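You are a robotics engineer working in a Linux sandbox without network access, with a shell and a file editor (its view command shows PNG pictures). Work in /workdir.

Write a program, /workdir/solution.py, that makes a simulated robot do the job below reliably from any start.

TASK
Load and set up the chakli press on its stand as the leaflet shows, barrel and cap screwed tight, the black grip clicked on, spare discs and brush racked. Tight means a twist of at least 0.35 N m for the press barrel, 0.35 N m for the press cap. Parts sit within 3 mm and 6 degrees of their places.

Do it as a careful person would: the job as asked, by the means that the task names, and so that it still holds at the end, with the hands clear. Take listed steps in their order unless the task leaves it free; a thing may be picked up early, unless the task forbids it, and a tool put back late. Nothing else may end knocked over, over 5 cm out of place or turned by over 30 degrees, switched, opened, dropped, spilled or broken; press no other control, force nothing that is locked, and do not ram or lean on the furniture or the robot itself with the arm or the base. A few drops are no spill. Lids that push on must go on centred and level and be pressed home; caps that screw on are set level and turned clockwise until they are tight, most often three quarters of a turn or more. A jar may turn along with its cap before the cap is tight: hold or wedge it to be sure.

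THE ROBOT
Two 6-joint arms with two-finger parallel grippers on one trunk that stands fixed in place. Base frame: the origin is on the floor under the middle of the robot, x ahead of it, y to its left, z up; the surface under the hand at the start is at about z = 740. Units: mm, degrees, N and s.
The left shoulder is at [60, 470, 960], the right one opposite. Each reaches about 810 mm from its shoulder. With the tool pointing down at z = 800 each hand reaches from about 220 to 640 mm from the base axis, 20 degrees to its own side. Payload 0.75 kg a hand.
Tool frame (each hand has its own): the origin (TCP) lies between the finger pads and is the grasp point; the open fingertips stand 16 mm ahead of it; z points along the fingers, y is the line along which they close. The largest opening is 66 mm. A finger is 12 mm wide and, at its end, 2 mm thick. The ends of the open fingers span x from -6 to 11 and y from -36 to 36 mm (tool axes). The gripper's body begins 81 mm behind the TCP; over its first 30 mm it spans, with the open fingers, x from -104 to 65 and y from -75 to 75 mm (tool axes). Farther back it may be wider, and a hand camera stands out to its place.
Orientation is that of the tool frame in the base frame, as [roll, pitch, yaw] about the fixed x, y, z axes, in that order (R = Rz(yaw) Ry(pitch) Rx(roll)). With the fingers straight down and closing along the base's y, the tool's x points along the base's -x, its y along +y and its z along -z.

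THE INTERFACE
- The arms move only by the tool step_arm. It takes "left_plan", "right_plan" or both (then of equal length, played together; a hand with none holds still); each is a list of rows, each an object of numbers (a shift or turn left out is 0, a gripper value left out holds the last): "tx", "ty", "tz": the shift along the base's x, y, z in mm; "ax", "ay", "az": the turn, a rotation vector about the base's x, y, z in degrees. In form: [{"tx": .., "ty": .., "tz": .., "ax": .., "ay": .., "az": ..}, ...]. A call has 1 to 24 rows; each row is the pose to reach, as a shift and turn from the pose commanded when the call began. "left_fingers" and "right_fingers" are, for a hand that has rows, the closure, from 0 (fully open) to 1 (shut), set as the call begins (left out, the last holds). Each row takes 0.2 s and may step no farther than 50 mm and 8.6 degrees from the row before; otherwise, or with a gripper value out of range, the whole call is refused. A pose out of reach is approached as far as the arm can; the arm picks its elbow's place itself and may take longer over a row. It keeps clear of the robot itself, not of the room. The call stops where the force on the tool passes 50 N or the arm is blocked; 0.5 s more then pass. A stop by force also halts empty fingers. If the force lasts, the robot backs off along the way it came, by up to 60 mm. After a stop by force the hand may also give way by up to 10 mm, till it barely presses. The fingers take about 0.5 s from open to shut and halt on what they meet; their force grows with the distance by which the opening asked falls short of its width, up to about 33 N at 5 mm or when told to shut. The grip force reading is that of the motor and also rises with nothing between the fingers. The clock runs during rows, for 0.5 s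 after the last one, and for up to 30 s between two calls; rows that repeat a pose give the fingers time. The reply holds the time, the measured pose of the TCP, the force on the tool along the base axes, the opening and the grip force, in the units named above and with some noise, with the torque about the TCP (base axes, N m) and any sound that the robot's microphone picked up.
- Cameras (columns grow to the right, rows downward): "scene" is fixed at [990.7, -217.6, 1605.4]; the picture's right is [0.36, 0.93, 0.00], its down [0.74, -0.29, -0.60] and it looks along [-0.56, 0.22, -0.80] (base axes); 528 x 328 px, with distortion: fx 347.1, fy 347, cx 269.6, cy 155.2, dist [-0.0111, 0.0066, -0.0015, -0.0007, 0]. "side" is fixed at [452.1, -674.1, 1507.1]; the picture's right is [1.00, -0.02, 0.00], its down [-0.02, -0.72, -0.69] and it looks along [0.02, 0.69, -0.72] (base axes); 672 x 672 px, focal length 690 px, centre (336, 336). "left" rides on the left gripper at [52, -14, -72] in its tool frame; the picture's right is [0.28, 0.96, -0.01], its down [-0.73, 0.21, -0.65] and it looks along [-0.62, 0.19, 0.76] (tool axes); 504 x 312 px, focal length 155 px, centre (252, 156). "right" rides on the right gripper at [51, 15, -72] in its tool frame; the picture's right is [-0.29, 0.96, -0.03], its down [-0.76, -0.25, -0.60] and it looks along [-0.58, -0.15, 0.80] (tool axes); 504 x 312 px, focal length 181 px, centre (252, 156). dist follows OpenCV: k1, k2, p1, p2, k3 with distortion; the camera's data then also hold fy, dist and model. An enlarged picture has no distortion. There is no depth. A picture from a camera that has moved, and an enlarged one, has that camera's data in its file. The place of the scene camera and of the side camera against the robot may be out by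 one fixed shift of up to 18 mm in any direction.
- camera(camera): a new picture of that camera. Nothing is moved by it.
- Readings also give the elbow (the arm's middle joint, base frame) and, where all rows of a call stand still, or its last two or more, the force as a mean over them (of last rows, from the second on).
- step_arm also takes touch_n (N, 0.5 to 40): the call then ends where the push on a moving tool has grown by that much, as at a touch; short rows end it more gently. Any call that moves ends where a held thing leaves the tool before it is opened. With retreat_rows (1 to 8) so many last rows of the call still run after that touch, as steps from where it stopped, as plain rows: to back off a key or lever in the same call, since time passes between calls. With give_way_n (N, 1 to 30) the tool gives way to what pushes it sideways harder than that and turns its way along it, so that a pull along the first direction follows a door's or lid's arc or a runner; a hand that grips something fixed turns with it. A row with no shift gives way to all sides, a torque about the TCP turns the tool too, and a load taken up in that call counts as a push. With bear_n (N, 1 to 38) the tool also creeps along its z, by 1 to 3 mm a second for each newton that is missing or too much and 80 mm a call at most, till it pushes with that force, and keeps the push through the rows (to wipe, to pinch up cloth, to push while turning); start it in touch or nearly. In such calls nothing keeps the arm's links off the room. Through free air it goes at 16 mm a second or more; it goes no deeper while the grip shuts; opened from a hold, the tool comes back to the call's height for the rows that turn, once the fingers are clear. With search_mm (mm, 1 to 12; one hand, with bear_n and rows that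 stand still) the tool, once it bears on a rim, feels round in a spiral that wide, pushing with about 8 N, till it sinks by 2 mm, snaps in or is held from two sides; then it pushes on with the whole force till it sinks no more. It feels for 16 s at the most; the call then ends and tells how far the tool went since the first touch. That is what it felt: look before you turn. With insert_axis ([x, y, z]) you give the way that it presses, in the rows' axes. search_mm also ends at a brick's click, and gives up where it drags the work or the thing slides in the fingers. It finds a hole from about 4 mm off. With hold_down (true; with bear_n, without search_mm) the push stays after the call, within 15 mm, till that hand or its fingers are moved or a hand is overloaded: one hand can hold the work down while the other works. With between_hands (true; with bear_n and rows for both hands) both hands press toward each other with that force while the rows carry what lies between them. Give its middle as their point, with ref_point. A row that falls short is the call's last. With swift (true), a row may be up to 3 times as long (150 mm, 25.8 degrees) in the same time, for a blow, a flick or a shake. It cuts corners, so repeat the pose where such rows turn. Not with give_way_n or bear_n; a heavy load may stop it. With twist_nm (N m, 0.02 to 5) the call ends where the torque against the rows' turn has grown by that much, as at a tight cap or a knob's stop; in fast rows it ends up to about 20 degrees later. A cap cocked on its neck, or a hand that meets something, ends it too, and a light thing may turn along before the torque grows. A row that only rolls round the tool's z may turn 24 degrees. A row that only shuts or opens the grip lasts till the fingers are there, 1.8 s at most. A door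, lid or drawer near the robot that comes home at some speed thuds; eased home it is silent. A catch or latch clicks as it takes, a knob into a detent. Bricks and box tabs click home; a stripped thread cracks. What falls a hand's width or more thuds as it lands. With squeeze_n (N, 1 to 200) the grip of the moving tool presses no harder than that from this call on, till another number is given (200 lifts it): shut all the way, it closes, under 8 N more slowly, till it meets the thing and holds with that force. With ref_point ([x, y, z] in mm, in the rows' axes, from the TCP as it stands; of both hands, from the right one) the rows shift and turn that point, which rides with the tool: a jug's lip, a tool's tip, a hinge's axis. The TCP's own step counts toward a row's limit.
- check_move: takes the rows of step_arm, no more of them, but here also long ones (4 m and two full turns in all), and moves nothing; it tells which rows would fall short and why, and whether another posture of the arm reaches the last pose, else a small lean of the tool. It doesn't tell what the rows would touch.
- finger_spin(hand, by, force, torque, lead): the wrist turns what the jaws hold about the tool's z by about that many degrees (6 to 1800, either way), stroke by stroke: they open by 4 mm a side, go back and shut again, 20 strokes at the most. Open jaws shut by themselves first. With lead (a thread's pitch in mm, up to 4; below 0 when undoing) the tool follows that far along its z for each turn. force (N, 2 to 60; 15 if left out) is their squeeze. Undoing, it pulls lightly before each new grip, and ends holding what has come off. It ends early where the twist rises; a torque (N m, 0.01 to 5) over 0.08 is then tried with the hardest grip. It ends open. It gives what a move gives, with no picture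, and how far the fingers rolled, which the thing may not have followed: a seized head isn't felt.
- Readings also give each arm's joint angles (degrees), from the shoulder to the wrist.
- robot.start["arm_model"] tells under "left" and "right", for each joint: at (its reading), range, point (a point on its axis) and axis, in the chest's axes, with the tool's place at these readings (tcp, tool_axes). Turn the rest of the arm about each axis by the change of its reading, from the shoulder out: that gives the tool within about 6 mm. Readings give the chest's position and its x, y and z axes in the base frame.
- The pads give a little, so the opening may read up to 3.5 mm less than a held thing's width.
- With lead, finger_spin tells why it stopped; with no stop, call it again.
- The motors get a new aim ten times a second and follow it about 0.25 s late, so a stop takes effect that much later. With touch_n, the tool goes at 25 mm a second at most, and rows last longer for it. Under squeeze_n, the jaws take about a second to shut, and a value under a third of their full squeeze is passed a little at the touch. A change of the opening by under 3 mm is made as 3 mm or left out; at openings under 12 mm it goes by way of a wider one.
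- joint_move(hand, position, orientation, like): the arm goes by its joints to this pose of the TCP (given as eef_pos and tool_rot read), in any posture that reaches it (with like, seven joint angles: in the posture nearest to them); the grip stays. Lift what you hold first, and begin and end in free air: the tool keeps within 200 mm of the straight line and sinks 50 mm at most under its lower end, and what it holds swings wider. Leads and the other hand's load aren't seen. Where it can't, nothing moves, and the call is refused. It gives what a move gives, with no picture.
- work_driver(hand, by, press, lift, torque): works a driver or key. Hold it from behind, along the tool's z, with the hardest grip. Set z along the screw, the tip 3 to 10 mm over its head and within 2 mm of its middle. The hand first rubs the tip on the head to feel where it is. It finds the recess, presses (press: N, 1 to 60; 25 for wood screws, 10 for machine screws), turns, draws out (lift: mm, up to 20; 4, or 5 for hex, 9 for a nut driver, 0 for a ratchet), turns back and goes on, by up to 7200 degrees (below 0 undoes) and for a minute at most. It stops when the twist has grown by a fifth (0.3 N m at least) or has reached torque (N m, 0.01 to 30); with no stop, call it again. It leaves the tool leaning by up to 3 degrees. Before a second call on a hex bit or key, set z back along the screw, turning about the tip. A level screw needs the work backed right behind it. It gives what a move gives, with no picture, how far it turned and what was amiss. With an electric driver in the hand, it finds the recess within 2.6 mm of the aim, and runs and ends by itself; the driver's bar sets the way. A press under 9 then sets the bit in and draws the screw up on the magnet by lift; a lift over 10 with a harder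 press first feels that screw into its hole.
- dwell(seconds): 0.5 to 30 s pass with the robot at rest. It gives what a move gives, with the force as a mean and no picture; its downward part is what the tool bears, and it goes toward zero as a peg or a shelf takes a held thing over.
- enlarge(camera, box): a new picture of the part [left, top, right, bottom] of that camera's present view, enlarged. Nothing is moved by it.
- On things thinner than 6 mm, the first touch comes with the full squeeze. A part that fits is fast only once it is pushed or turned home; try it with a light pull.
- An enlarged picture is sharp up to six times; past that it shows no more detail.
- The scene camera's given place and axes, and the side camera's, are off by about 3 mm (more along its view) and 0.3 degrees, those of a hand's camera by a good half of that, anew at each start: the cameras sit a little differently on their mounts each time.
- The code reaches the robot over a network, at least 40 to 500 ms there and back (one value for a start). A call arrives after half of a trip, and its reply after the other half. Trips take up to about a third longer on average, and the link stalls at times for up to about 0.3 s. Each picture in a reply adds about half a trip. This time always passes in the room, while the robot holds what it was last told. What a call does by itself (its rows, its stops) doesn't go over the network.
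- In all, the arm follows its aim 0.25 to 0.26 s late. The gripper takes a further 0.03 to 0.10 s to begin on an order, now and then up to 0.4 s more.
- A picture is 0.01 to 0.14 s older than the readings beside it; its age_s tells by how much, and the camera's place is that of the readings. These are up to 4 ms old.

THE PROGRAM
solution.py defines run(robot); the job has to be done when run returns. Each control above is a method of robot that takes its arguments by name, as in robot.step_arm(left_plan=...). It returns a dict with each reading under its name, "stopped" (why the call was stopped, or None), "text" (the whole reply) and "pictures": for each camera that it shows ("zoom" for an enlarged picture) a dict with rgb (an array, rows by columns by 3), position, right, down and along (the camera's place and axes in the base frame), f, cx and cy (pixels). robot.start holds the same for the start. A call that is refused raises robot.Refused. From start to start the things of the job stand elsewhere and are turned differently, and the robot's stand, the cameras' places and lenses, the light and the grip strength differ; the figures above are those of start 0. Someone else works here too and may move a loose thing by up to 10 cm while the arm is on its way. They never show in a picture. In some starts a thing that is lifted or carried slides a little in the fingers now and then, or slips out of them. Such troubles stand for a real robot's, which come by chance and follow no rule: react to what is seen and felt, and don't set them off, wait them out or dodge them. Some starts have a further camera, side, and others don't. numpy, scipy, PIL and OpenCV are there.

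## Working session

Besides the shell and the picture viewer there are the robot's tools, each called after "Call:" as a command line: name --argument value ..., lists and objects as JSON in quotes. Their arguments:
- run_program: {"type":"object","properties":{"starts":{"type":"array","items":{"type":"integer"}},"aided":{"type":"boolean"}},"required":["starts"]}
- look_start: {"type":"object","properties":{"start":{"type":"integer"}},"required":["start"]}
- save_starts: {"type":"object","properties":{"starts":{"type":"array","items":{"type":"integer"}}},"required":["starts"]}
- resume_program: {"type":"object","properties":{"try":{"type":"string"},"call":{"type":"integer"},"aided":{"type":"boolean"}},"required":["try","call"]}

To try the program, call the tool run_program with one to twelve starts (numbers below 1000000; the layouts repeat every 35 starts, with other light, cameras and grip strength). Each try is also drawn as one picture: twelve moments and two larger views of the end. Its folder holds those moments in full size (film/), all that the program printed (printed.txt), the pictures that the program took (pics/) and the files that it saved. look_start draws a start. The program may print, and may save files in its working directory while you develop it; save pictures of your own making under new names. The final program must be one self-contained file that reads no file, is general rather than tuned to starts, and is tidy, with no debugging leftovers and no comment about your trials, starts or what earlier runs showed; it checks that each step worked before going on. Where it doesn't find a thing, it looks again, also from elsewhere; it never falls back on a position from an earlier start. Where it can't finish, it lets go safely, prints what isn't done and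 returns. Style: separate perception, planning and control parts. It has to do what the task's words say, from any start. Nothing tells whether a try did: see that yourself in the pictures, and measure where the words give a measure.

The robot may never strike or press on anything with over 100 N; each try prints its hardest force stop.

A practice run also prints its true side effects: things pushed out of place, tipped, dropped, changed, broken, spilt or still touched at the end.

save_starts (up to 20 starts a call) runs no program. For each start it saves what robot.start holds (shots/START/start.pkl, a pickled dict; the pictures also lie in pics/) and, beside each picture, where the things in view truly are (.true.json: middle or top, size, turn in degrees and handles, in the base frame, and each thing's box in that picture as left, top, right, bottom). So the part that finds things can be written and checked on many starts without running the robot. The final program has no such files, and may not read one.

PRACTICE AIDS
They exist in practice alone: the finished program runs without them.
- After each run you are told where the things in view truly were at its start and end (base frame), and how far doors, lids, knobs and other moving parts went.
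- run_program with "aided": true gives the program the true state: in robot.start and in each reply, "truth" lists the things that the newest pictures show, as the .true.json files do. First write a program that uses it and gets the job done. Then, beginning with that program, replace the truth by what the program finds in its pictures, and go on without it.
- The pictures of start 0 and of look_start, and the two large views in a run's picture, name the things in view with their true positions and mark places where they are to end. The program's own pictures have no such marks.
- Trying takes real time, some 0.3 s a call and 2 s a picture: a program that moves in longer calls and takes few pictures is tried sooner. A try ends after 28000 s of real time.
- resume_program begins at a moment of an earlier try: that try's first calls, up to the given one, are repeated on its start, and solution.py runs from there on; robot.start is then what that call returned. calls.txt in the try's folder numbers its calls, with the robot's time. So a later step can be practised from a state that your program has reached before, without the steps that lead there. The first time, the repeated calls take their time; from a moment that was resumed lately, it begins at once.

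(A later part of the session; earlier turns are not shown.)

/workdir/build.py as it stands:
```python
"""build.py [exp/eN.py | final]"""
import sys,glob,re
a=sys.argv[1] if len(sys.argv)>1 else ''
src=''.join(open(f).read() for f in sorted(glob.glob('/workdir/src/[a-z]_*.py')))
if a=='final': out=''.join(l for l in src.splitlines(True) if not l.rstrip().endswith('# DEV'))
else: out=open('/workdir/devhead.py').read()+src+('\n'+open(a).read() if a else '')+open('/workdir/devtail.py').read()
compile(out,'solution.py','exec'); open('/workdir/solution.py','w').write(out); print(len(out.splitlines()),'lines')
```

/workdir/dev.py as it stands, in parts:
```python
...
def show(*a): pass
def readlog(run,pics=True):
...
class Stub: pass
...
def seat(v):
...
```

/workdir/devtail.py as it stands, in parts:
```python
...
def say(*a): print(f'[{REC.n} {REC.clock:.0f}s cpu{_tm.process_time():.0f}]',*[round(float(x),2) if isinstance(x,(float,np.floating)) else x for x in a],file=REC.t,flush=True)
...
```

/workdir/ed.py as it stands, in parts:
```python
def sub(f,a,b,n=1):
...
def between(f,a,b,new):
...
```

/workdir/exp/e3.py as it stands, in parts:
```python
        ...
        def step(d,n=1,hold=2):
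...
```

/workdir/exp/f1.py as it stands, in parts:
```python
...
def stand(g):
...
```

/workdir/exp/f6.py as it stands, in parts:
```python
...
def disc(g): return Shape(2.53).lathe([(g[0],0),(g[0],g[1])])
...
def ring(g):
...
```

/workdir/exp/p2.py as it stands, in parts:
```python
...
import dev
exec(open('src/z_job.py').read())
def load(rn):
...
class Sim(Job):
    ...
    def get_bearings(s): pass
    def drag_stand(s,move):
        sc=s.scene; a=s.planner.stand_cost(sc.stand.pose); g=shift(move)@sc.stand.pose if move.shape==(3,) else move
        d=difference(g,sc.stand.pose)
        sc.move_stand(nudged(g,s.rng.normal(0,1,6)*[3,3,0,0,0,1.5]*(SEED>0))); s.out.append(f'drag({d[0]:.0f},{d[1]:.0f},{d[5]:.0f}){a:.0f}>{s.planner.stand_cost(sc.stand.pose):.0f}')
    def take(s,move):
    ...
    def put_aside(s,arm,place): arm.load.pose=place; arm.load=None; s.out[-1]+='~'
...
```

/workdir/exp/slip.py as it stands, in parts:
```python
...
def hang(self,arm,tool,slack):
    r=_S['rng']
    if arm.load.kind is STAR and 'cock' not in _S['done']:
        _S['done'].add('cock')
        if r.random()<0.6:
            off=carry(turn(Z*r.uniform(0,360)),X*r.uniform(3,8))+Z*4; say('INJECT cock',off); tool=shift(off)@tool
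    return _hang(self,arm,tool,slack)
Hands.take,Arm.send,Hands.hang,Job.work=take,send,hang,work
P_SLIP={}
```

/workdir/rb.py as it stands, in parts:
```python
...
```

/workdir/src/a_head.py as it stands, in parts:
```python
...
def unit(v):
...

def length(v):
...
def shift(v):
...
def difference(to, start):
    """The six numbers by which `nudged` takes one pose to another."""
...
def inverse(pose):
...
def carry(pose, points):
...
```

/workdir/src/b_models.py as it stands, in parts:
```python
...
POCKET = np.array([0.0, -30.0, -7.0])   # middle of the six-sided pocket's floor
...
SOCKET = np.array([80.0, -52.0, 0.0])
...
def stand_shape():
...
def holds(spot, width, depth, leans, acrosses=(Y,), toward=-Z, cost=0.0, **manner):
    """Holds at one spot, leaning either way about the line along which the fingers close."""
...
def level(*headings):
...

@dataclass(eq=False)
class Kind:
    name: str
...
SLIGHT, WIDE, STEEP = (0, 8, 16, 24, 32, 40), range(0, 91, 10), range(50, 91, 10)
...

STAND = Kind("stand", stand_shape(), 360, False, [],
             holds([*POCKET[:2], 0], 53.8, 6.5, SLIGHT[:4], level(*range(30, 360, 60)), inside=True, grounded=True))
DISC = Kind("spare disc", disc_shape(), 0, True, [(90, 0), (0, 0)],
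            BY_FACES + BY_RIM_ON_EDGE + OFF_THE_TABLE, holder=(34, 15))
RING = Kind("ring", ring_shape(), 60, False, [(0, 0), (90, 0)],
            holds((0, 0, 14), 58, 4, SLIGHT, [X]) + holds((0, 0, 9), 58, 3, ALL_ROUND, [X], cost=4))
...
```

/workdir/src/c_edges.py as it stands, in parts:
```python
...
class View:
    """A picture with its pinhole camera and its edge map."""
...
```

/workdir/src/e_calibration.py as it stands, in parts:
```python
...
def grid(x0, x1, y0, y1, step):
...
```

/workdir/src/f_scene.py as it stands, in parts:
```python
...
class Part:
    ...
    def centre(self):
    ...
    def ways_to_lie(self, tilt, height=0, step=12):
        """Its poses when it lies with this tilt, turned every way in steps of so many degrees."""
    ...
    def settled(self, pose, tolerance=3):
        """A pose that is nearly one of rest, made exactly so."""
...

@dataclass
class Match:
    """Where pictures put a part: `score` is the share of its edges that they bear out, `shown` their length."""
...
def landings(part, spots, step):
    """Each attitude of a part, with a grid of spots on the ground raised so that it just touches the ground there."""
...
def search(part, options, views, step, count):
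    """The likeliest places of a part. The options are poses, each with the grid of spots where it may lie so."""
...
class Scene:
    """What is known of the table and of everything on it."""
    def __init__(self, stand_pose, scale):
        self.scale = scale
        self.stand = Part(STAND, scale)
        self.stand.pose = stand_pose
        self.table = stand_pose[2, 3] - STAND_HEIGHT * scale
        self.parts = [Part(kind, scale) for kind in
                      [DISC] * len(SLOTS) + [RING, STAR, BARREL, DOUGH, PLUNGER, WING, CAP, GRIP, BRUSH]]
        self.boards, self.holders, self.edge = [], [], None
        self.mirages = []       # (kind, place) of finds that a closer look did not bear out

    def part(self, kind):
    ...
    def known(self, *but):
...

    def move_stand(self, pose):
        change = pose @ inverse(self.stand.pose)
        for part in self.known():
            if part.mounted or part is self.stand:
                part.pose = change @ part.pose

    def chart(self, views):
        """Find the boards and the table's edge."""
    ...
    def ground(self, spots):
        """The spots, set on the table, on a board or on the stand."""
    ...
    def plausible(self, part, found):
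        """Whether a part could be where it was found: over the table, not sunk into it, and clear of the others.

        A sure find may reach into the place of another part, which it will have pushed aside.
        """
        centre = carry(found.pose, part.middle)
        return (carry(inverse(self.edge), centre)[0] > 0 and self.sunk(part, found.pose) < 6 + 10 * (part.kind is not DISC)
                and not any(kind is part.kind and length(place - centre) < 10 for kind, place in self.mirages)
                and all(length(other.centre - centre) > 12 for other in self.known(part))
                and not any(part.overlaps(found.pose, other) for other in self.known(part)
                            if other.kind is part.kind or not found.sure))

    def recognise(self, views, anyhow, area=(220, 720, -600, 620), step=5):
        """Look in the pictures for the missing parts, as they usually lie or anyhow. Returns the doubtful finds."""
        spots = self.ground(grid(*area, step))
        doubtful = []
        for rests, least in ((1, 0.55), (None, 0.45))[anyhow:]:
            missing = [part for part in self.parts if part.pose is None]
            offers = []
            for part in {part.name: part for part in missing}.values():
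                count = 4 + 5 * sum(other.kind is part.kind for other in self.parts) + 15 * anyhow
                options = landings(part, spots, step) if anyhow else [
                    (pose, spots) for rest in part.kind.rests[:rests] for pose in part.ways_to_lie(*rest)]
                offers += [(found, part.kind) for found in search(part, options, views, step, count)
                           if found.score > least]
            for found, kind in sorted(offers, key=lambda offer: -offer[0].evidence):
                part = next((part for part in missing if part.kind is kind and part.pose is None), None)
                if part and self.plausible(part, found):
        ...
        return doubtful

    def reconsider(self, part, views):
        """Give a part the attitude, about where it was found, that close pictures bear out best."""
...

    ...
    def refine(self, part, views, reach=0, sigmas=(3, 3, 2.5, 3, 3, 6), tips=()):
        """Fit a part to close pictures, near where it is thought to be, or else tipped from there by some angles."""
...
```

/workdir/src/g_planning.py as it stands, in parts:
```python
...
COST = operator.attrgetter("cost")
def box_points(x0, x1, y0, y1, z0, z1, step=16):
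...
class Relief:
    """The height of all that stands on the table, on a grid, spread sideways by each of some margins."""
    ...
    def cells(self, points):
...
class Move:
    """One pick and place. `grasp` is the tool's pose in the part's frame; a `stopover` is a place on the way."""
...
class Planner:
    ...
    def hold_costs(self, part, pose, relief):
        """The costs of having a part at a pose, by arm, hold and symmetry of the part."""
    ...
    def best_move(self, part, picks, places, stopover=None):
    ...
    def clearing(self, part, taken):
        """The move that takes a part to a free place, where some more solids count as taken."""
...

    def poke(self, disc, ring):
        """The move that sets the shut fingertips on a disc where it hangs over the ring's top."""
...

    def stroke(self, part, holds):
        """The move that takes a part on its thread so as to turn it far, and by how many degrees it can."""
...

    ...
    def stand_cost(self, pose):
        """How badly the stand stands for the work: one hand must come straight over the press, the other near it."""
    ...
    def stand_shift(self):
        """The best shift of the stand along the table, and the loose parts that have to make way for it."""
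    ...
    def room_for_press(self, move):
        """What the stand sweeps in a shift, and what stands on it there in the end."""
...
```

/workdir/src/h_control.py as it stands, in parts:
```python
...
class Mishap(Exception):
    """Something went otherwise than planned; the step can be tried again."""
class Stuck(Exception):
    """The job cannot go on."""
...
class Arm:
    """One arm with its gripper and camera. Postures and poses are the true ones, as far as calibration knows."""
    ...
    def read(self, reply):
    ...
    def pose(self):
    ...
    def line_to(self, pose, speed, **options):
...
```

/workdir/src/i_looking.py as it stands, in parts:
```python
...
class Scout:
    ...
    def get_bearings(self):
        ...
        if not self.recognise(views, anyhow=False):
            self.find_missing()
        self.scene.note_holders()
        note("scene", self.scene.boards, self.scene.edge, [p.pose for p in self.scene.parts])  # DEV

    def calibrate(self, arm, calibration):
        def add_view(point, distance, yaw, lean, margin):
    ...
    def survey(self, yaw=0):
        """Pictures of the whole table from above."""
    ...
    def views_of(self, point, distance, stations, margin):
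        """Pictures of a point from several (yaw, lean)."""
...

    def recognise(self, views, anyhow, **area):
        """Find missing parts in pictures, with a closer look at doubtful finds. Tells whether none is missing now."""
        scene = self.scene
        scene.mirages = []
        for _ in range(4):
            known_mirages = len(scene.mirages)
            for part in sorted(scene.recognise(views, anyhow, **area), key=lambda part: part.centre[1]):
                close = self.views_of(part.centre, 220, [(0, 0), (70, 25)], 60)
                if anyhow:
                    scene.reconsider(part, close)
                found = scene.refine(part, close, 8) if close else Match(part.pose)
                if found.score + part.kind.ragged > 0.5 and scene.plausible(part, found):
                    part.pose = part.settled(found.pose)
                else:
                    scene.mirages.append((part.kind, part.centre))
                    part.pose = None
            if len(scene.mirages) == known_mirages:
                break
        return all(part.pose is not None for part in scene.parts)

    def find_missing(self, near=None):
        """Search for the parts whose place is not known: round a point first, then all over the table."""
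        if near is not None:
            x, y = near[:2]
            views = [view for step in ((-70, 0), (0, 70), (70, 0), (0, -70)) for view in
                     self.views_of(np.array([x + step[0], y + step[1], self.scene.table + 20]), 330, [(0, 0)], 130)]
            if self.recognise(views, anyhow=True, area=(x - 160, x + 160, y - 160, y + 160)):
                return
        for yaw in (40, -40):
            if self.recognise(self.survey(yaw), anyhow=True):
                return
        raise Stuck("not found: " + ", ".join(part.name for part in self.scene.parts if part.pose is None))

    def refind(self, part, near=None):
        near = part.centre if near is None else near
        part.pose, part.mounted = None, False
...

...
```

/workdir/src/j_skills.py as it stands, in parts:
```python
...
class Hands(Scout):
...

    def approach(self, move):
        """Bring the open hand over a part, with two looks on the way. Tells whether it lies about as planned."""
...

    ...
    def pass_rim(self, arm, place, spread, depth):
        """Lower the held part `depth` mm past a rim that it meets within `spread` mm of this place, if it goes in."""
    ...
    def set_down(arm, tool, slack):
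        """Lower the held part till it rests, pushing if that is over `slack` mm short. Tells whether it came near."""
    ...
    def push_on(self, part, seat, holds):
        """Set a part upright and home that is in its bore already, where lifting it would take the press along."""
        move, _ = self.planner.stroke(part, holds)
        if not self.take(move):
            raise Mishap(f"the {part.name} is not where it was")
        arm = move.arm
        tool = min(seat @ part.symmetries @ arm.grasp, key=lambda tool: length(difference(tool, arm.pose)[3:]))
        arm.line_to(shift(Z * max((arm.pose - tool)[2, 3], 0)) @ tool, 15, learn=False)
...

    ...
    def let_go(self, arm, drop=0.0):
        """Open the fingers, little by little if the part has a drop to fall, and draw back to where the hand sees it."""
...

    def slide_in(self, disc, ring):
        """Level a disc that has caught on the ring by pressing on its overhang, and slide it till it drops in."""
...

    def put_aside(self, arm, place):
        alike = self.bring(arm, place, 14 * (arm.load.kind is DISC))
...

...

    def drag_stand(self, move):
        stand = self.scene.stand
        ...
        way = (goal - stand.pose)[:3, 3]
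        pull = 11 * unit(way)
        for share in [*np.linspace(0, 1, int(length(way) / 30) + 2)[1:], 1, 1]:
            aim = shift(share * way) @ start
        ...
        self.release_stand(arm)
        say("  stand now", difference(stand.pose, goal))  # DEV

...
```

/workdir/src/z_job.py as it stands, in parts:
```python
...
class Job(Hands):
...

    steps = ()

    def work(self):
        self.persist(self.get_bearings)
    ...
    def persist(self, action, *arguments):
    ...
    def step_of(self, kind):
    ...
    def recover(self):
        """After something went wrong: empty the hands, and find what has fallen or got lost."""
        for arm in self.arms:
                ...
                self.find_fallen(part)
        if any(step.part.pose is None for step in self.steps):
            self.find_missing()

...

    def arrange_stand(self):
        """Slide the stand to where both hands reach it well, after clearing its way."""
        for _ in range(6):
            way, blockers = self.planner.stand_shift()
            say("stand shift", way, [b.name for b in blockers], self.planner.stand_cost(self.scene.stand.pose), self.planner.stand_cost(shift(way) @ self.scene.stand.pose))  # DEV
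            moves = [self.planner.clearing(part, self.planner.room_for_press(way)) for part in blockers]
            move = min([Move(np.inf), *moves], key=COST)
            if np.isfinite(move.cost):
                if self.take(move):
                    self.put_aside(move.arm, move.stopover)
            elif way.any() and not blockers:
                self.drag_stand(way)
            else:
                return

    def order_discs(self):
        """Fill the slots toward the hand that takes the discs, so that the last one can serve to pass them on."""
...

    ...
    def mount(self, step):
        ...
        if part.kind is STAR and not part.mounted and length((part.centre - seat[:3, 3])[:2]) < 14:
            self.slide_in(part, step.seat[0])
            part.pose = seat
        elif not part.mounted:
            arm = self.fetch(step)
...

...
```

```bash
cd /workdir && cat ed.py && cat > e.py <<'EOF'
from ed import *
between('f_scene.py','    def recognise(self, views, anyhow','    def reconsider(','''    def offers(self, views, leeway, area=(220, 720, -600, 620), step=5):
        """Finds for the missing parts, the best first. By `leeway`, they lie as usual (0), at rest (1) or anyhow (2)."""
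        spots, offers = self.ground(grid(*area, step)), []
        for part in {part.name: part for part in self.missing()}.values():
            count = 9 * sum(other.kind is part.kind for other in self.parts) + 4 * leeway ** 2
            options = landings(part, spots, step) if leeway == 2 else [
                (pose, spots) for rest in part.kind.rests[:1 + leeway] for pose in part.ways_to_lie(*rest)]
            offers += [(found, part.kind) for found in search(part, options, views, step, count)
                       if found.score > (0.45 if leeway else 0.55)]
        return sorted(offers, key=lambda offer: -offer[0].evidence)

    def adopt(self, offers):
        """Place missing parts by the best offers that are plausible, using those up. Returns the parts and finds."""
        adopted = []
        for found, kind in list(offers):
            part = next((part for part in self.missing() if part.kind is kind), None)
            if part and self.plausible(part, found):
                part.pose = part.settled(found.pose)
                say("found", part.name, part.centre, part.pose[:3, 2], found.score, found.evidence)  # DEV
                offers.remove((found, kind))
                adopted.append((part, found))
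        return adopted

''')
sub('f_scene.py','''                and not any(kind is part.kind and length(place - centre) < 10 for kind, place in self.mirages)
''','')
sub('f_scene.py','''        self.mirages = []       # (kind, place) of finds that a closer look did not bear out
''','')
sub('f_scene.py','''@dataclass
class Match:''','''@dataclass(eq=False)
class Match:''')
sub('f_scene.py','''    def move_stand(self, pose):''','''    def missing(self):
        return [part for part in self.parts if part.pose is None]

    def move_stand(self, pose):''')
between('i_looking.py','    def recognise(self, views, anyhow','    def refind(self','''    def recognise(self, views, anyhow, **area):
        """Find missing parts in pictures, with a closer look at doubtful finds. Tells whether none is missing now."""
        for leeway in range(2 + anyhow):
            offers = self.scene.offers(views, leeway, **area)
            for _ in range(3):
                for part, found in sorted(self.scene.adopt(offers), key=lambda find: find[0].centre[1]):
                    if anyhow or found.evidence < 9:
                        self.confirm(part, anyhow)
        return not self.scene.missing()

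    def confirm(self, part, anyhow):
        """Look closely at a part that was found from afar, and count it as missing again if it does not show."""
        scene, close = self.scene, self.views_of(part.centre, 220, [(0, 0), (70, 25)], 60)
        if anyhow:
            scene.reconsider(part, close)
        found = scene.refine(part, close, 8) if close else Match(part.pose)
        shows = found.score + part.kind.ragged > 0.5 and scene.plausible(part, found)
        part.pose = part.settled(found.pose) if shows else None

    def find_missing(self, near=None):
        """Search for the parts whose place is not known: round a point or their fellows, then all over the table."""
        scene = self.scene
        fellows = [part.centre for part in scene.known() if part.kind is scene.missing()[0].kind]
        if near is not None or fellows:
            x, y, _ = np.median(fellows, axis=0) if near is None else near
            views = [view for step in ((-70, 0), (0, 70), (70, 0), (0, -70)) for view in
                     self.views_of(np.array([x + step[0], y + step[1], scene.table + 20]), 330, [(0, 0)], 130)]
            if self.recognise(views, anyhow=True, area=(x - 160, x + 160, y - 160, y + 160)):
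                return
        for yaw in (40, -40):
            if self.recognise(self.survey(yaw), anyhow=True):
                return
        raise Stuck("not found: " + ", ".join(part.name for part in scene.missing()))

''')
sub('z_job.py','''        if any(step.part.pose is None for step in self.steps):''','''        if self.steps and self.scene.missing():''')
EOF
python e.py; ./lg 037_start22 | cut -c1-170 | sed -n '/INJECT plunger/,$p' | head -50;  ./lg 037_start33 | cut -c1-170 | sed -n '/INJECT black/,$p' | head -30; python rb.py 037_start22 plunger 037_start33 black 037_start10 star
```

```text
def sub(f,a,b,n=1):
    s=open('/workdir/src/'+f).read(); assert a in s,(f,a); open('/workdir/src/'+f,'w').write(s.replace(a,b,n))
def between(f,a,b,new):
    s=open('/workdir/src/'+f).read(); i=s.index(a); j=s.index(b,i+1) if b else len(s); open('/workdir/src/'+f,'w').write(s[:i]+new+s[j:])
371 INJECT plunger [437.81 72.0 805.2]
373 MISHAP injected slip
386 found plunger [550.38 97.8 751.8] [0.3 0.9 -0.0] 0.5 5.5
390 see plunger 0.48 945 [-0.0 0.2 -0.0] [-0.0 0.0 -0.0]
424 found plunger [550.54 97.6 752.9] [0.3 0.9 -0.0] 0.5 5.69
430 see plunger 0.48 945 [0.0 0.2 -0.4] [-0.0 0.0 0.]
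464 found plunger [551.41 97.3 749.4] [0.3 0.9 -0.0] 0.5 5.1
470 see plunger 0.48 950 [-0.3 0.3 0.2] [-0.0 0.0 -0.0]
470 found plunger [698.97 -178.7 778.5] [0.8 -0.0 0.5] 0.4 1.16
476 see plunger 0.2 985 [-2.58 6.9 4.6] [-0.3 -1.5 1.5]
477 END mem 249
652 INJECT black grip [373.72 -54.6 931.8]
653 SOUND heard: thud
654 MISHAP injected slip
667 found black grip [476.65 -194.8 765.5] [0.0 -0.0 -1.] 0.8 11.26
671 see black grip 0.82 490 [-0.0 0.4 0.2] [0.0 -0.0 0.0]
671 SITS black grip [145.7 -170.5 15.47] [122.9 -162.7 -146.0] 177.59
672 END mem 206
```

View /workdir/v/a.jpg

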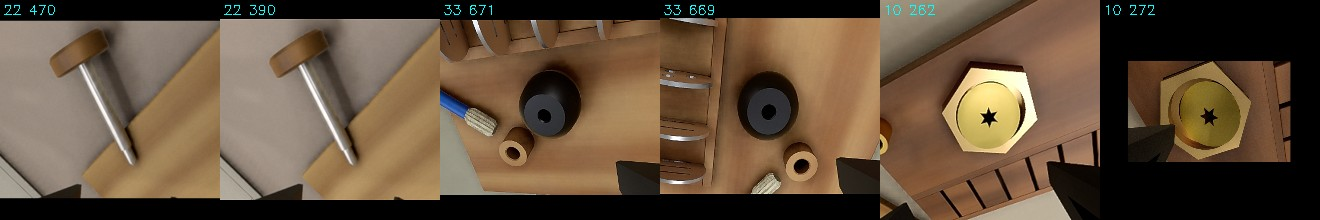

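```bash
cd /workdir && cat src/h_control.py src/d_kinematics.py | sed -n 1,330p
```

```text
# ============================================================================ control

ROW_TIME = 0.2
ROW_KEYS = ("tx", "ty", "tz", "ax", "ay", "az")
STIFFNESS = np.array([1.2, 4.5, 4.5, 1.3, 4.5, 0.17])   # N m for each degree that a joint trails its command


class Mishap(Exception):
    """Something went otherwise than planned; the step can be tried again."""


class Stuck(Exception):
    """The job cannot go on."""


class Lag:
    """Learns how far each joint stays behind its command: by its load and by the way that it last turned."""

    def __init__(self):
        # per joint: constant, times load, times direction, times direction and load
        self.terms = np.array([[0, 0, 0.12, 0], [0, -0.13, 0.28, 0.056], [0, -0.10, 0, 0.07],
                               [0, -0.8, 0, 0], [0, -0.55, 0.11, 0], [0, 0, 0.08, 0]], float)
        self.spread = np.array([np.diag([0.08, s, 0.08, s]) ** 2 for s in (0, 0.02, 0.02, 0.3, 0.2, 0.3)])

    @staticmethod
    def features(load, direction):
        return np.stack([np.ones_like(load), load, direction, direction * np.abs(load)], axis=-1)

    def predict(self, load, direction):
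        return (self.features(load, direction) * self.terms).sum(axis=-1)

    def learn(self, load, direction, lag, joints):
        for j in joints:
            f = self.features(load, direction)[j]
            self.spread[j] += np.diag([0.004, 0, 0.004, 0]) ** 2
            gain = self.spread[j] @ f / (f @ self.spread[j] @ f + 0.22 ** 2)
            self.terms[j] += gain * (lag[j] - f @ self.terms[j])
            self.spread[j] -= np.outer(gain, f @ self.spread[j])


class Arm:
    """One arm with its gripper and camera. Postures and poses are the true ones, as far as calibration knows."""

    def __init__(self, robot, name):
        self.robot, self.name = robot, name
        self.chain = Chain(robot.start["arm_model"][name], robot.start[f"{name}_eef_pos"])
        self.side = np.sign(self.chain.shoulder[1])
        self.offsets = np.zeros(6)
        self.read(robot.start)
        self.lens = View(robot.start["pictures"][name])
        self.mount = inverse(self.pose) @ self.lens.pose
        self.command = self.measured
        self.command_known = False
        self.direction = np.zeros(6)
        self.lag = Lag()
        self.snapped = False            # whether a snap has been heard since this was last cleared
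        self.load = self.hold = None    # the part in the hand, and how it was taken
        self.grasp = None               # the tool's pose in that part's frame

    def read(self, reply):
        def value(key):
            return np.array(reply[f"{self.name}_{key}"], float)
        q = value("joint angles")[JOINTS] * self.chain.signs
        roll, pitch, yaw = value("tool_rot")
        pose = shift(value("eef_pos")) @ turn(Z * yaw) @ turn(Y * pitch) @ turn(X * roll)
        miss = np.r_[difference(pose, self.chain.pose(q)), np.zeros(6)]
        weights = np.repeat([0.4, 1, 1], [3, 3, 6])
        slopes = np.r_[self.chain.jacobian(q), np.eye(6)] * weights[:, None]
        self.measured = q + np.linalg.lstsq(slopes, miss * weights, rcond=None)[0]
        self.gap, self.force, self.torque = float(value("finger_gap")), value("ft_force"), value("ft_torque")

    @property
    def q(self):
        return self.measured + self.offsets

    @property
    def pose(self):
        return self.chain.pose(self.q)

    def call(self, control, **arguments):
        try:
            reply = getattr(self.robot, control)(**arguments)
        except self.robot.Refused as refusal:
            raise Mishap(f"the {self.name} arm refused a move: {refusal}") from None
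        self.read(reply)
        self.snapped |= "snap" in reply["text"].partition("heard")[2]
        return reply

    def send(self, commands, **options):
        """Run one row for each commanded posture."""
        for batch in np.array_split(commands, -(-len(commands) // 24)):
            start = self.chain.pose(self.command)
            rows = [dict(zip(ROW_KEYS, difference(pose, start).round(3).tolist())) for pose in self.chain.pose(batch)]
            reply = self.call("step_arm", **{f"{self.name}_plan": rows}, **options)
            self.command = batch[-1]
            if reply["stopped"]:
                self.forget_command()
                if "twist_nm" not in options:
                    raise Mishap(f"the {self.name} arm was stopped: {reply['stopped']}")
                break
        return reply

    def forget_command(self):
        """After the robot has set the command by itself, take it to be where the arm rests."""
        self.direction = np.zeros(6)
        self.command = self.commands_for(self.q, self.direction)
        self.command_known = False

    def commands_for(self, postures, directions):
        return postures - self.offsets + self.lag.predict(self.chain.weight_torques(postures), directions)

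    def follow(self, path, speed, rest=1, learn=True, force=None, **options):
        """Move through postures that lie close together, easing in and out, perhaps exerting a force."""
        before = self.q
        postures = timed(self.chain, np.vstack([before, path]), speed)
        directions = []
        for step in np.diff(np.vstack([before, postures]), axis=0):
            self.direction = np.where(np.abs(step) > 0.04 / len(postures), np.sign(step), self.direction)
            directions.append(self.direction)
        commands = self.commands_for(postures, np.array(directions))
        if force is not None:
            commands, learn = commands + self.chain.torques(postures[-1], force) / STIFFNESS, False
        reply = self.send(short_steps(self.chain, [self.command, *commands, *[commands[-1]] * rest]), **options)
        note("lag", self.name, self.q, self.direction, self.command - self.measured, postures[-1], self.q - before, speed, self.command_known and learn)  # DEV
        if np.abs(self.q - postures[-1]).max() > 3.5:
            self.command_known = False
        if learn and self.command_known:
            moved = np.flatnonzero((self.q - before) * self.direction > 0.08)
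            self.lag.learn(self.chain.weight_torques(self.q), self.direction, self.command - self.measured, moved)
        return reply

    def jump(self, q):
        """Go to a posture in free air by the joints, which also tells where the command stands."""
        self.direction = np.sign(q - self.q)
        command = self.commands_for(q, self.direction)
        m = self.chain.pose(command)
        angles = np.degrees([np.arctan2(m[2, 1], m[2, 2]), -np.arcsin(m[2, 0]), np.arctan2(m[1, 0], m[0, 0])])
        like = np.insert(command * self.chain.signs, 2, 0)
        reply = self.call("joint_move", hand=self.name, position=m[:3, 3].tolist(), orientation=angles.tolist(),
                          like=like.tolist())
        self.command, self.command_known = command, not reply["stopped"]

    def line_to(self, pose, speed, **options):
        return self.follow(straight(self.chain, self.pose, pose), speed, **options)

    def exert(self, pose, push=0.0, twist=0.0):
        """Push down (N) and twist clockwise (N m) on what keeps the tool at a pose; with neither, relax there."""
        q, self.direction = self.chain.solve(pose), np.zeros(6)
        command = self.commands_for(q, self.direction) + self.chain.torques(q, -Z * push, -Z * twist) / STIFFNESS
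        return self.send(short_steps(self.chain, [self.command, (self.command + command) / 2, command]))

    def look(self, points=None, margin=0):
        """A picture by the hand's camera, enlarged to what lies within a margin (mm) of some points."""
        camera, size = self.pose @ self.mount, self.lens.size
        middle, half = size / 2, size / 2
        if points is not None:
            seen = carry(inverse(camera), np.reshape(points, (-1, 3)))
            pixels = self.lens.project(np.r_[seen + (X + Y) * margin, seen - (X + Y) * margin]).clip(0, size)
            half = size / 2 * max((np.ptp(pixels, axis=0) / size).max(), 1 / 5)
            middle = np.clip((pixels.min(axis=0) + pixels.max(axis=0)) / 2, half, size - half)
        box = np.r_[middle - half, middle + half].round().astype(int).tolist()
        view = View(self.robot.enlarge(camera=self.name, box=box)["pictures"]["zoom"])
        view.joints = self.measured
        if self.load:
            self.load.pose = self.pose @ inverse(self.grasp)
        return self.seat(view, self.pose)

    def seat(self, view, tool):
        """Give a picture the pose of this arm's camera for a pose of the tool, with all that the hand hides."""
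        view.pose = tool @ self.mount
        view.blockers = [(fingers_shape(round(self.gap)), inverse(self.mount), 1.0)]
        if self.load:
            view.blockers.append((self.load.shape, inverse(self.grasp @ self.mount), 1.0))
        return view

    def set_gap(self, gap, rows=2, **options):
        closure = float(np.clip(1 - gap / WIDEST, 0, 1))
        return self.send(np.tile(self.command, (rows, 1)), **{f"{self.name}_fingers": closure}, **options)

    def widen(self, gap):
        """Open the fingers in the least steps that they make, so that they strike nothing hard."""
        for step in np.linspace(self.gap, gap, max(1, int((gap - self.gap) / 3.2)) + 1)[1:]:
            self.set_gap(step, rows=2)


def straight(chain, start, end):
    """Postures along the straight way between two poses."""
    six = difference(end, start)
    count = int(max(length(six[:3]) / 8, length(six[3:]) / 4)) + 1
    return chain.solve(chain.within_reach([nudged(start, six * (i + 1) / count) for i in range(count)], 18))


def row_lengths(chain, postures, longest, widest):
    """The steps between postures, counted in rows of the given length (mm) and turn (degrees)."""
    poses = chain.pose(postures)
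    steps = np.array([difference(b, a) for a, b in zip(poses, poses[1:])])
    return np.maximum(np.linalg.norm(steps[:, :3], axis=1) / longest, np.linalg.norm(steps[:, 3:], axis=1) / widest)


def timed(chain, path, speed):
    """One posture for each row along a path, at this speed (mm/s) between a slow start and a slow end."""
    lengths = row_lengths(chain, path, speed * ROW_TIME, min(7.0, speed / 8))
    marks = np.r_[0, np.cumsum(np.maximum(lengths, np.abs(np.diff(path, axis=0)).max(axis=1) / 10) + 1e-9)]
    rows = np.arange(int(marks[-1] + min(2.2, 2.5 * marks[-1])) + 1)
    pace = np.minimum(1, np.minimum((rows + 1) / 2, (rows[::-1] + 0.5) / 3.2))
    return np.array([np.interp(np.cumsum(pace) / pace.sum() * marks[-1], marks, joint) for joint in path.T]).T


def short_steps(chain, commands):
    """The commands after the first, with more put in where a row would step too far."""
    commands = np.array(commands)
    counts = row_lengths(chain, commands, 48, 8.3).astype(int) + 1
    return np.vstack([np.linspace(a, b, n + 1)[1:] for a, b, n in zip(commands, commands[1:], counts)])


# ============================================================================ model of an arm

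JOINTS = [0, 1, 3, 4, 5, 6]     # of the seven readings, the third is no joint


def spin(axis, angles):
    """Rotation matrices about y (axis 1) or z (axis 2) for an array of angles."""
    a = np.radians(angles)
    i, j = (axis + 1) % 3, (axis + 2) % 3
    matrices = np.zeros(np.shape(a) + (3, 3))
    matrices[..., axis, axis] = 1
    matrices[..., i, i] = matrices[..., j, j] = np.cos(a)
    matrices[..., j, i] = np.sin(a)
    matrices[..., i, j] = -np.sin(a)
    return matrices


class Chain:
    """An arm's kinematics: waist, shoulder, elbow and a spherical wrist. All methods take arrays of postures."""

    def __init__(self, model, tcp):
        points = np.array(model["point"], float)
        upper = points[3] - points[1]
        mirror = -np.sign(model["axis"][0][2])
        self.signs = np.array([mirror, 1, 1, mirror, 1, mirror])    # from the readings to the angles used here
        outward = spin(2, -mirror * model["at"][0])[:, 0]
        self.shoulder = np.array(tcp) - model["tcp"] + points[1]
        self.upper, self.fore = length(upper), length(points[5] - points[3])
        self.hand = length(model["tcp"] - points[5])
        self.crank = heading([upper[2], upper @ outward]) - model["at"][1]
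        self.low, self.high = np.array(model["range"], float)[JOINTS].T

    def links(self, q):
        """The elbow, the wrist and the tool's pose."""
        q = np.moveaxis(np.asarray(q, float), -1, 0)
        waist = spin(2, -q[0])
        forearm = waist @ spin(1, q[1] + q[2])
        elbow = self.shoulder + self.upper * (waist @ spin(1, q[1] + self.crank))[..., 2]
        wrist = elbow + self.fore * forearm[..., 2]
        pose = np.zeros(q.shape[1:] + (4, 4))
        pose[..., :3, :3] = forearm @ spin(2, -q[3]) @ spin(1, q[4]) @ spin(2, -q[5])
        pose[..., :3, 3] = wrist + self.hand * pose[..., :3, 2]
        pose[..., 3, 3] = 1
        return elbow, wrist, pose

    def pose(self, q):
        return self.links(q)[2]

    def reach(self, bend):
        """How far the wrist is from the shoulder with the elbow bent by this angle."""
        return np.sqrt(self.upper ** 2 + self.fore ** 2 + 2 * self.upper * self.fore * np.cos(np.radians(bend)))

    def within_reach(self, poses, bend=30):
        """The poses, drawn level toward the shoulder as far as the elbow needs to stay bent."""
        poses = np.array(poses, float)
        wrist = poses[..., :3, 3] - self.hand * poses[..., :3, 2] - self.shoulder
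        allowed = np.sqrt(np.maximum(self.reach(bend) ** 2 - wrist[..., 2] ** 2, 1e4))
        excess = np.maximum(np.linalg.norm(wrist[..., :2], axis=-1) - allowed, 0)
        poses[..., :2, 3] -= unit(wrist[..., :2]) * excess[..., None]
        return poses

    def solve(self, poses):
        """Joint angles for poses, elbow up and wrist bent forward; out of reach the elbow comes out straight."""
        x, y, z = np.moveaxis(poses[..., :3, 3] - self.hand * poses[..., :3, 2] - self.shoulder, -1, 0)
        a, b = self.upper, self.fore
        bend = np.arccos(np.clip((x * x + y * y + z * z - a * a - b * b) / (2 * a * b), -1, 1))
        rise = np.arctan2(np.hypot(x, y), z) - np.arctan2(b * np.sin(bend), a + b * np.cos(bend))
        waist, rise, bend = np.degrees([-np.arctan2(y, x), rise, bend])
        m = (spin(2, -waist) @ spin(1, rise + bend)).swapaxes(-1, -2) @ poses[..., :3, :3]
        wrist = np.degrees([-np.arctan2(m[..., 1, 2], m[..., 0, 2]), np.arccos(np.clip(m[..., 2, 2], -1, 1)),
                            -np.arctan2(m[..., 2, 1], -m[..., 2, 0])])
        return np.stack([waist, rise - self.crank, bend + self.crank, *wrist], axis=-1)

    def jacobian(self, q):
        """The TCP's shift (mm) and turn (degrees) for one degree of each joint."""
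        here, *moved = self.pose(q + 0.01 * np.eye(7, 6, -1))
        return np.array([difference(pose, here) for pose in moved]).T / 0.01

    def torques(self, q, force, torque=(0, 0, 0)):
        """The joint torques (N m) that make the tool exert this force and torque."""
        jacobian = self.jacobian(q)
        return np.degrees(jacobian[:3].T) @ force / 1000 + jacobian[3:].T @ torque

    def weight_torques(self, q):
        """Roughly the torque (N m) that the arm's own weight puts on each joint."""
        def energy(posture):
            elbow, wrist, pose = self.links(posture)
            return 9.81e-3 * (1.1 * elbow[..., 2] + 0.7 * wrist[..., 2] + 0.7 * pose[..., 2, :] @ [-10, 0, -100, 1])
        q = np.asarray(q, float)[..., None, :]
        return (energy(q) - energy(q + 0.01 * np.eye(6))) / np.radians(0.01)

    def strain(self, q):
        """How awkward postures are: near a joint's end, a straight elbow or a straight wrist. Endless if too near."""
        room = np.minimum(q - self.low, self.high - q).min(axis=-1)
        bend, wrist = q[..., 2] - self.crank, q[..., 4]
        fold = 112 - 14 * (np.abs(q[..., 5]) > 110) - wrist
        cost = (np.maximum(50 - bend, 0) / 18) ** 2 + (np.maximum(45 - wrist, 0) / 18) ** 2
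        cost += (np.maximum(25 - room, 0) / 18) ** 2 + (q[..., 3] / 150) ** 2 + (q[..., 5] / 350) ** 2
        return np.where((room > 7) & (bend > 22) & (wrist > 19) & (fold > 0), cost, np.inf)
```

```bash
cd /workdir && cat > exp/p4.py <<'EOF'
"""offline: displaced stand, can it be dragged?"""
import sys; sys.path.insert(0,'/workdir')
__name__='x'
exec(open('/workdir/exp/p2.py').read())
H={n:holds([*POCKET[:2], 0], 53.8, 6.5, l, level(*range(30, 360, 60)), inside=True, grounded=True) for n,l in (('24',SLIGHT[:4]),('40',SLIGHT),('56',(*SLIGHT,48,56)))}
for rn in sys.argv[1:]:
    rn=os.path.basename(rn); j=Sim(rn); sc=j.scene; home=sc.stand.pose; rng=np.random.default_rng(1); out=[]
    for d in ([95,0],[70,50],[70,-50],[-80,0]):
        sc.stand.pose=shift([*d,0])@home
        R=Relief(sc,sc.stand); c=carry(sc.stand.pose,box_points(-100,100,-75,75,-20,-20,10)*sc.scale)
        if (R.heights[R.cells(c)]>sc.table+1).any() or carry(inverse(sc.edge),c)[:,0].min()<0: continue
        way,bl=j.planner.stand_shift(); o=f'{d}p{carry(sc.stand.pose,POCKET)[0]:.0f} w{way[0]:.0f},{way[1]:.0f}:'
        for n,h in H.items():
            STAND.holds=h; R=Relief(sc,sc.stand,*bl)
            a,b=(j.planner.hold_costs(sc.stand,p,R) for p in (sc.stand.pose,shift(way)@sc.stand.pose))
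            o+=f' {a.min():.0f}/{j.planner.best_move(sc.stand,a,b).cost:.0f}'
        if 'inf' in o: out.append(o)
    print(rn[9:],*out,sep=' | ',flush=True)
EOF
cat exp/layouts | xargs -P2 -n13 python exp/p4.py
```

```text
12
0
33
11
1 | [95, 0]p556 w-170,-30: inf/inf 4/inf 4/inf
14 | [95, 0]p574 w-260,-10: inf/inf 5/inf 5/inf
18
10
19
13
20 | [95, 0]p565 w-250,10: inf/inf 5/inf 5/inf
15 | [95, 0]p651 w-230,60: inf/inf 5/8 5/8
21
17 | [95, 0]p570 w-190,0: inf/inf 4/inf 4/inf
3
2 | [95, 0]p573 w-240,-40: inf/inf 5/inf 5/inf
22
4 | [95, 0]p631 w-250,-20: inf/inf inf/inf inf/inf | [70, 50]p606 w-230,-70: inf/inf 5/9 5/9 | [70, -50]p606 w-230,30: inf/inf 3/7 3/7
25 | [95, 0]p636 w-260,40: inf/inf 4/inf 4/inf | [70, 50]p611 w-240,-20: inf/inf 4/inf 4/inf
5
32
6 | [95, 0]p547 w-160,-70: inf/inf 4/8 4/8
8 | [95, 0]p556 w-140,-30: inf/inf 5/9 5/9
9 | [95, 0]p574 w-220,-40: inf/inf 5/inf 5/inf
7
```

```bash
cd /workdir && cat > e.py <<'EOF'
from ed import *
sub('i_looking.py','''        found = scene.refine(part, close, 8) if close else Match(part.pose)
        shows = found.score + part.kind.ragged > 0.5 and scene.plausible(part, found)
        part.pose = part.settled(found.pose) if shows else None
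''','''        found = scene.refine(part, close, 8) if close else Match(part.pose)
        found.score += part.kind.ragged
        part.pose = part.settled(found.pose) if found.evidence > 1.7 and scene.plausible(part, found) else None
''')
sub('b_models.py','''STAND = Kind("stand", stand_shape(), 360, False, [],
             holds([*POCKET[:2], 0], 53.8, 6.5, SLIGHT[:4], level(*range(30, 360, 60)), inside=True, grounded=True))
''','''STAND = Kind("stand", stand_shape(), 360, False, [], in_pocket(SLIGHT[:4]) + in_pocket(SLIGHT[4:], cost=8))
''')
sub('b_models.py','''@dataclass(eq=False)
class Kind:''','''def in_pocket(leans, cost=0.0):
    """Holds for the stand, with the fingers spread in its pocket."""
    return holds([*POCKET[:2], 0], 53.8, 6.5, leans, level(*range(30, 360, 60)), cost=cost, inside=True, grounded=True)


@dataclass(eq=False)
class Kind:''')
between('g_planning.py','    def poke(self','    def stroke(self','''    def shifting(self, part, way):
        """The move that takes a part so as to shift it without turning it."""
        relief = Relief(self.scene, part)
        costs = sum(self.hold_costs(part, pose, relief) for pose in (part.pose, shift(way) @ part.pose))
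        return self.best_move(part, costs, np.zeros(1))

''')
between('j_skills.py','    def slide_in(self','    def put_aside(self','''    def level_in(self, disc, ring):
        """Free a disc that has caught on the ring's top: the socket bears it while the ring slides from under it."""
        stand, overhang = self.scene.stand, unit((disc.centre - ring.centre) * [1, 1, 0])
        way = carry(stand.pose, (SOCKET + Z * 7) * stand.scale) - ring.pose[:3, 3]
        arm = self.seize(self.planner.shifting(ring, way))
        home, ring.mounted = arm.pose, False
        before, after = way - 3 * overhang, way + 7 * overhang
        for stage in (Z * 40, before + Z * 26, before, after, after + Z * 26, Z * 40):
            arm.line_to(shift(stage) @ home, 25)
        if not (self.pass_rim(arm, shift(Z * 7) @ ring.pose, 1, 3) and self.set_down(arm, home, 2)):
            raise Mishap(f"the {ring.name} did not go back in")
        ring.mounted = True
        self.let_go(arm)

''')
sub('j_skills.py','''    def approach(self, move):''','''    def seize(self, move):
        """Take a part that has to be where it was last seen. Returns the arm."""
        if not self.take(move):
            raise Mishap(f"the {move.part.name} is not where it was")
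        return move.arm

    def approach(self, move):''')
sub('j_skills.py','''        move, _ = self.planner.stroke(part, holds)
        if not self.take(move):
            raise Mishap(f"the {part.name} is not where it was")
        arm = move.arm
''','''        move, _ = self.planner.stroke(part, holds)
        arm = self.seize(move)
''')
sub('j_skills.py','''            if not self.take(move):
                raise Mishap(f"the {part.name} is not where it was")
            arm = move.arm
''','''            arm = self.seize(move)
''')
between('j_skills.py','    def drag_stand(self','        pull = 11','''    def drag_stand(self, arm, way):
        """Slide the stand that a hand has taken, pulling the harder the more it lags."""
        start, goal = arm.pose, shift(way) @ self.scene.stand.pose  # DEV
''')
sub('j_skills.py','''        pull = 11 * unit(way)
''','''        start, pull = arm.pose, 11 * unit(way)
''')
sub('j_skills.py','difference(stand.pose, goal))  # DEV','difference(self.scene.stand.pose, goal))  # DEV')
between('z_job.py','    def arrange_stand(self','    def order_discs(','''    def arrange_stand(self):
        """Slide the stand to where both hands reach it well, after clearing its way; a long way in several pulls."""
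        stand, planner = self.scene.stand, self.planner
        for _ in range(9):
            way, blockers = planner.stand_shift()
            say("stand shift", way, [b.name for b in blockers], planner.stand_cost(stand.pose), planner.stand_cost(shift(way) @ stand.pose))  # DEV
            move = min([Move(np.inf), *(planner.clearing(part, planner.room_for_press(way)) for part in blockers)], key=COST)
            while not blockers and length(way) > 9 and not np.isfinite((move := planner.shifting(stand, way)).cost):
                way = 0.6 * way
            if not np.isfinite(move.cost):
                break
            if self.take(move):
                self.put_aside(move.arm, move.stopover) if blockers else self.drag_stand(move.arm, way)
        self.berth = stand.centre

''')
sub('z_job.py','''    steps = ()
''','''    steps = ()
    berth = None    # where the stand was put for the work
''')
sub('z_job.py','''        """After something went wrong: empty the hands, and find what has fallen or got lost."""''','''        """After something went wrong: empty the hands, find what has fallen or got lost, and fetch the stand back."""''')
sub('z_job.py','''            self.find_missing()

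    def unload''','''            self.find_missing()
        if self.berth is not None and length(self.scene.stand.centre - self.berth) > 20:
            self.arrange_stand()

    def unload''')
EOF
python e.py; python - <<'EOF'
s=open('/workdir/exp/p2.py').read()
s=s.replace("def drag_stand(s,move):","def drag_stand(s,arm,move):\n        arm.load=None")
open('/workdir/exp/p2.py','w').write(s)
EOF
grep -n "def unit" -A5 src/a_head.py; python build.py exp/slip.py && python lint.py; ALL=1 python exp/p2.py runs/027_start2 runs/027_start15 runs/028_start4
```

```text
22:def unit(v):
23-    v = np.asarray(v, float)
24-    return v / (np.linalg.norm(v, axis=-1, keepdims=True) + 1e-12)
25-
26-
27-def length(v):
2784 lines
attr? slide_in 2640
unused level_in
0 2 blaR0~ staL5 drag(-140,-30,0)94>1 dR1 dR2 dR2 dR2 dR2 dR1 rinL1 staR1 barL4 douL0 pluL4 winL3 capL1 scr290 blaR0 brace8 bruR0 6s
0 15 staR5 drag(-140,30,0)79>11 capL4~ staR5 drag(0,30,0)11>7 dR2 dR2 dR2 dR1 dR1 dR1 rinL3 staR1 barL4 douL2 pluL2 winL5 capL3 scr290 blaR0 brace9 bruR1 5s
0 4 staR6 drag(-160,-20,0)122>1 dR1 dR2 dR2 dR2 dR2 dR1 rinL2 staR1 barL6 douL1 pluL1 winL3 capL2 scr290 blaR0 brace8 bruR6 4s
```

```bash
cd /workdir && cat > e.py <<'EOF'
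from ed import *
sub('z_job.py','''            self.slide_in(part, step.seat[0])
            part.pose = seat
''','''            self.level_in(part, self.scene.part(RING))
            part.pose = seat
            self.persist(self.mount, self.step_of(RING))
''')
EOF
python e.py; python - <<'EOF'
s=open('/workdir/exp/slip.py').read()
s=s.replace("P_SLIP={}","P_SLIP={'barrel':0.15,'ring':0.3,'star disc':0.2,'black grip':0.3}").replace("if r.random()<0.6:","if r.random()<0.85:")
open('/workdir/exp/slip.py','w').write(s)
EOF
python build.py exp/slip.py && python lint.py; cat > exp/g4.py <<'EOF'
"""offline recognition on the first survey of logged aided runs"""
import sys; sys.path.insert(0,'/workdir')
import dev
from dev import *
NAMES={'spare disc':'steel','ring':'ring','star disc':'star','barrel':'barrel','dough':'dough','plunger':'plunger','wing grip':'wing','cap':'cap','black grip':'black','brush':'brush'}
def survey(run):
    V=[];cal=None;T=None
    for n,k,r in readlog(run,False):
        if n=='note':
            if k=='cal': cal=r
            if k=='survey': break
            continue
        if n=='start':
            for p in r['pictures'].values(): p['rgb']=cv2.imdecode(np.frombuffer(p['rgb'],np.uint8),1)
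            rb=Stub(); rb.start=r; A={h:Arm(rb,h) for h in('left','right')}; T=r.get('truth')
        if 'left_eef_pos' in r: last=r
        if n=='enlarge' and cal:
            p=r['pictures']['zoom']; p['rgb']=cv2.imdecode(np.frombuffer(p['rgb'],np.uint8),1)
            a=A[k['camera']]; a.read(last); v=View(p); v.arm=a; v.joints=a.measured; v.gap=a.gap; V.append(v)
    for h,a in A.items(): a.offsets,a.mount=cal[2][h]
    if T is None:
        import tru; T=tru.load(int(run.split('start')[1])%35)
    return [seat(v) for v in V],cal[0],cal[1],T
for run in sys.argv[1:]:
    SV,stand,scale,T=survey(run); dev.say=lambda *a:0
    sc=Scene(stand,scale); sc.chart(SV); t1=time.process_time()
    off=[t for t in T if t['name']=='press stand'][0]['centre']-sc.stand.centre
    wrong=lambda p:min([length(t['centre']-off-p.centre) for t in T if NAMES[p.name] in t['name']],default=0)>14
    class S_(Scout):
        def __init__(s): s.scene=sc; s.mir=[]; s.n=0
        def confirm(s,p,a):
            s.n+=1
            if wrong(p): s.mir.append((p.name,p.centre.astype(int))); p.pose=None
    s=S_(); s.recognise(SV,False)
    print(run[5:],f'{time.process_time()-t1:.0f}s','doubt',s.n,'mirages',*s.mir,'BAD' if (bad:=[p.name for p in sc.parts if p.pose is None or wrong(p)]) else '',*bad,flush=True)
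EOF
ls -d runs/037_* runs/035_start95 runs/030_start{23,4,13} runs/028_start{4,21} | xargs -P2 -n3 python exp/g4.py
```

```text
2785 lines
028_start21 14s doubt 13 mirages ('spare disc', array([529,  96, 792])) ('spare disc', array([ 416, -568,  771])) ('spare disc', array([538, 144, 794])) ('spare disc', array([529,  96, 792])) ('spare disc', array([ 416, -568,  771])) 
030_start23 20s doubt 10 mirages BAD brush
028_start4 18s doubt 10 mirages ('spare disc', array([689, 156, 771])) 
030_start4 18s doubt 9 mirages 
030_start13 21s doubt 15 mirages ('spare disc', array([ 646, -176,  756])) ('spare disc', array([359, -45, 780])) ('spare disc', array([ 669, -180,  755])) ('spare disc', array([ 646, -176,  756])) ('spare disc', array([359, -45, 780])) ('spare disc', array([ 669, -180,  755])) BAD spare disc
035_start95 21s doubt 14 mirages ('spare disc', array([ 602, -193,  781])) ('spare disc', array([ 603, -167,  781])) ('spare disc', array([ 602, -193,  781])) ('spare disc', array([ 603, -167,  781])) 
037_start0 17s doubt 9 mirages 
037_start15 18s doubt 6 mirages 
037_start10 23s doubt 8 mirages 
037_start17 17s doubt 8 mirages 
037_start12 17s doubt 8 mirages 
037_start2 22s doubt 9 mirages 
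037_start33 17s doubt 8 mirages 
037_start22 26s doubt 9 mirages 
037_start5 17s doubt 8 mirages 
037_start23 25s doubt 10 mirages BAD brush
037_start8 17s doubt 8 mirages 
037_start28 19s doubt 11 mirages ('spare disc', array([ 510, -229,  762])) ('spare disc', array([671,  84, 769])) ('spare disc', array([690,  91, 763])) BAD spare disc
```

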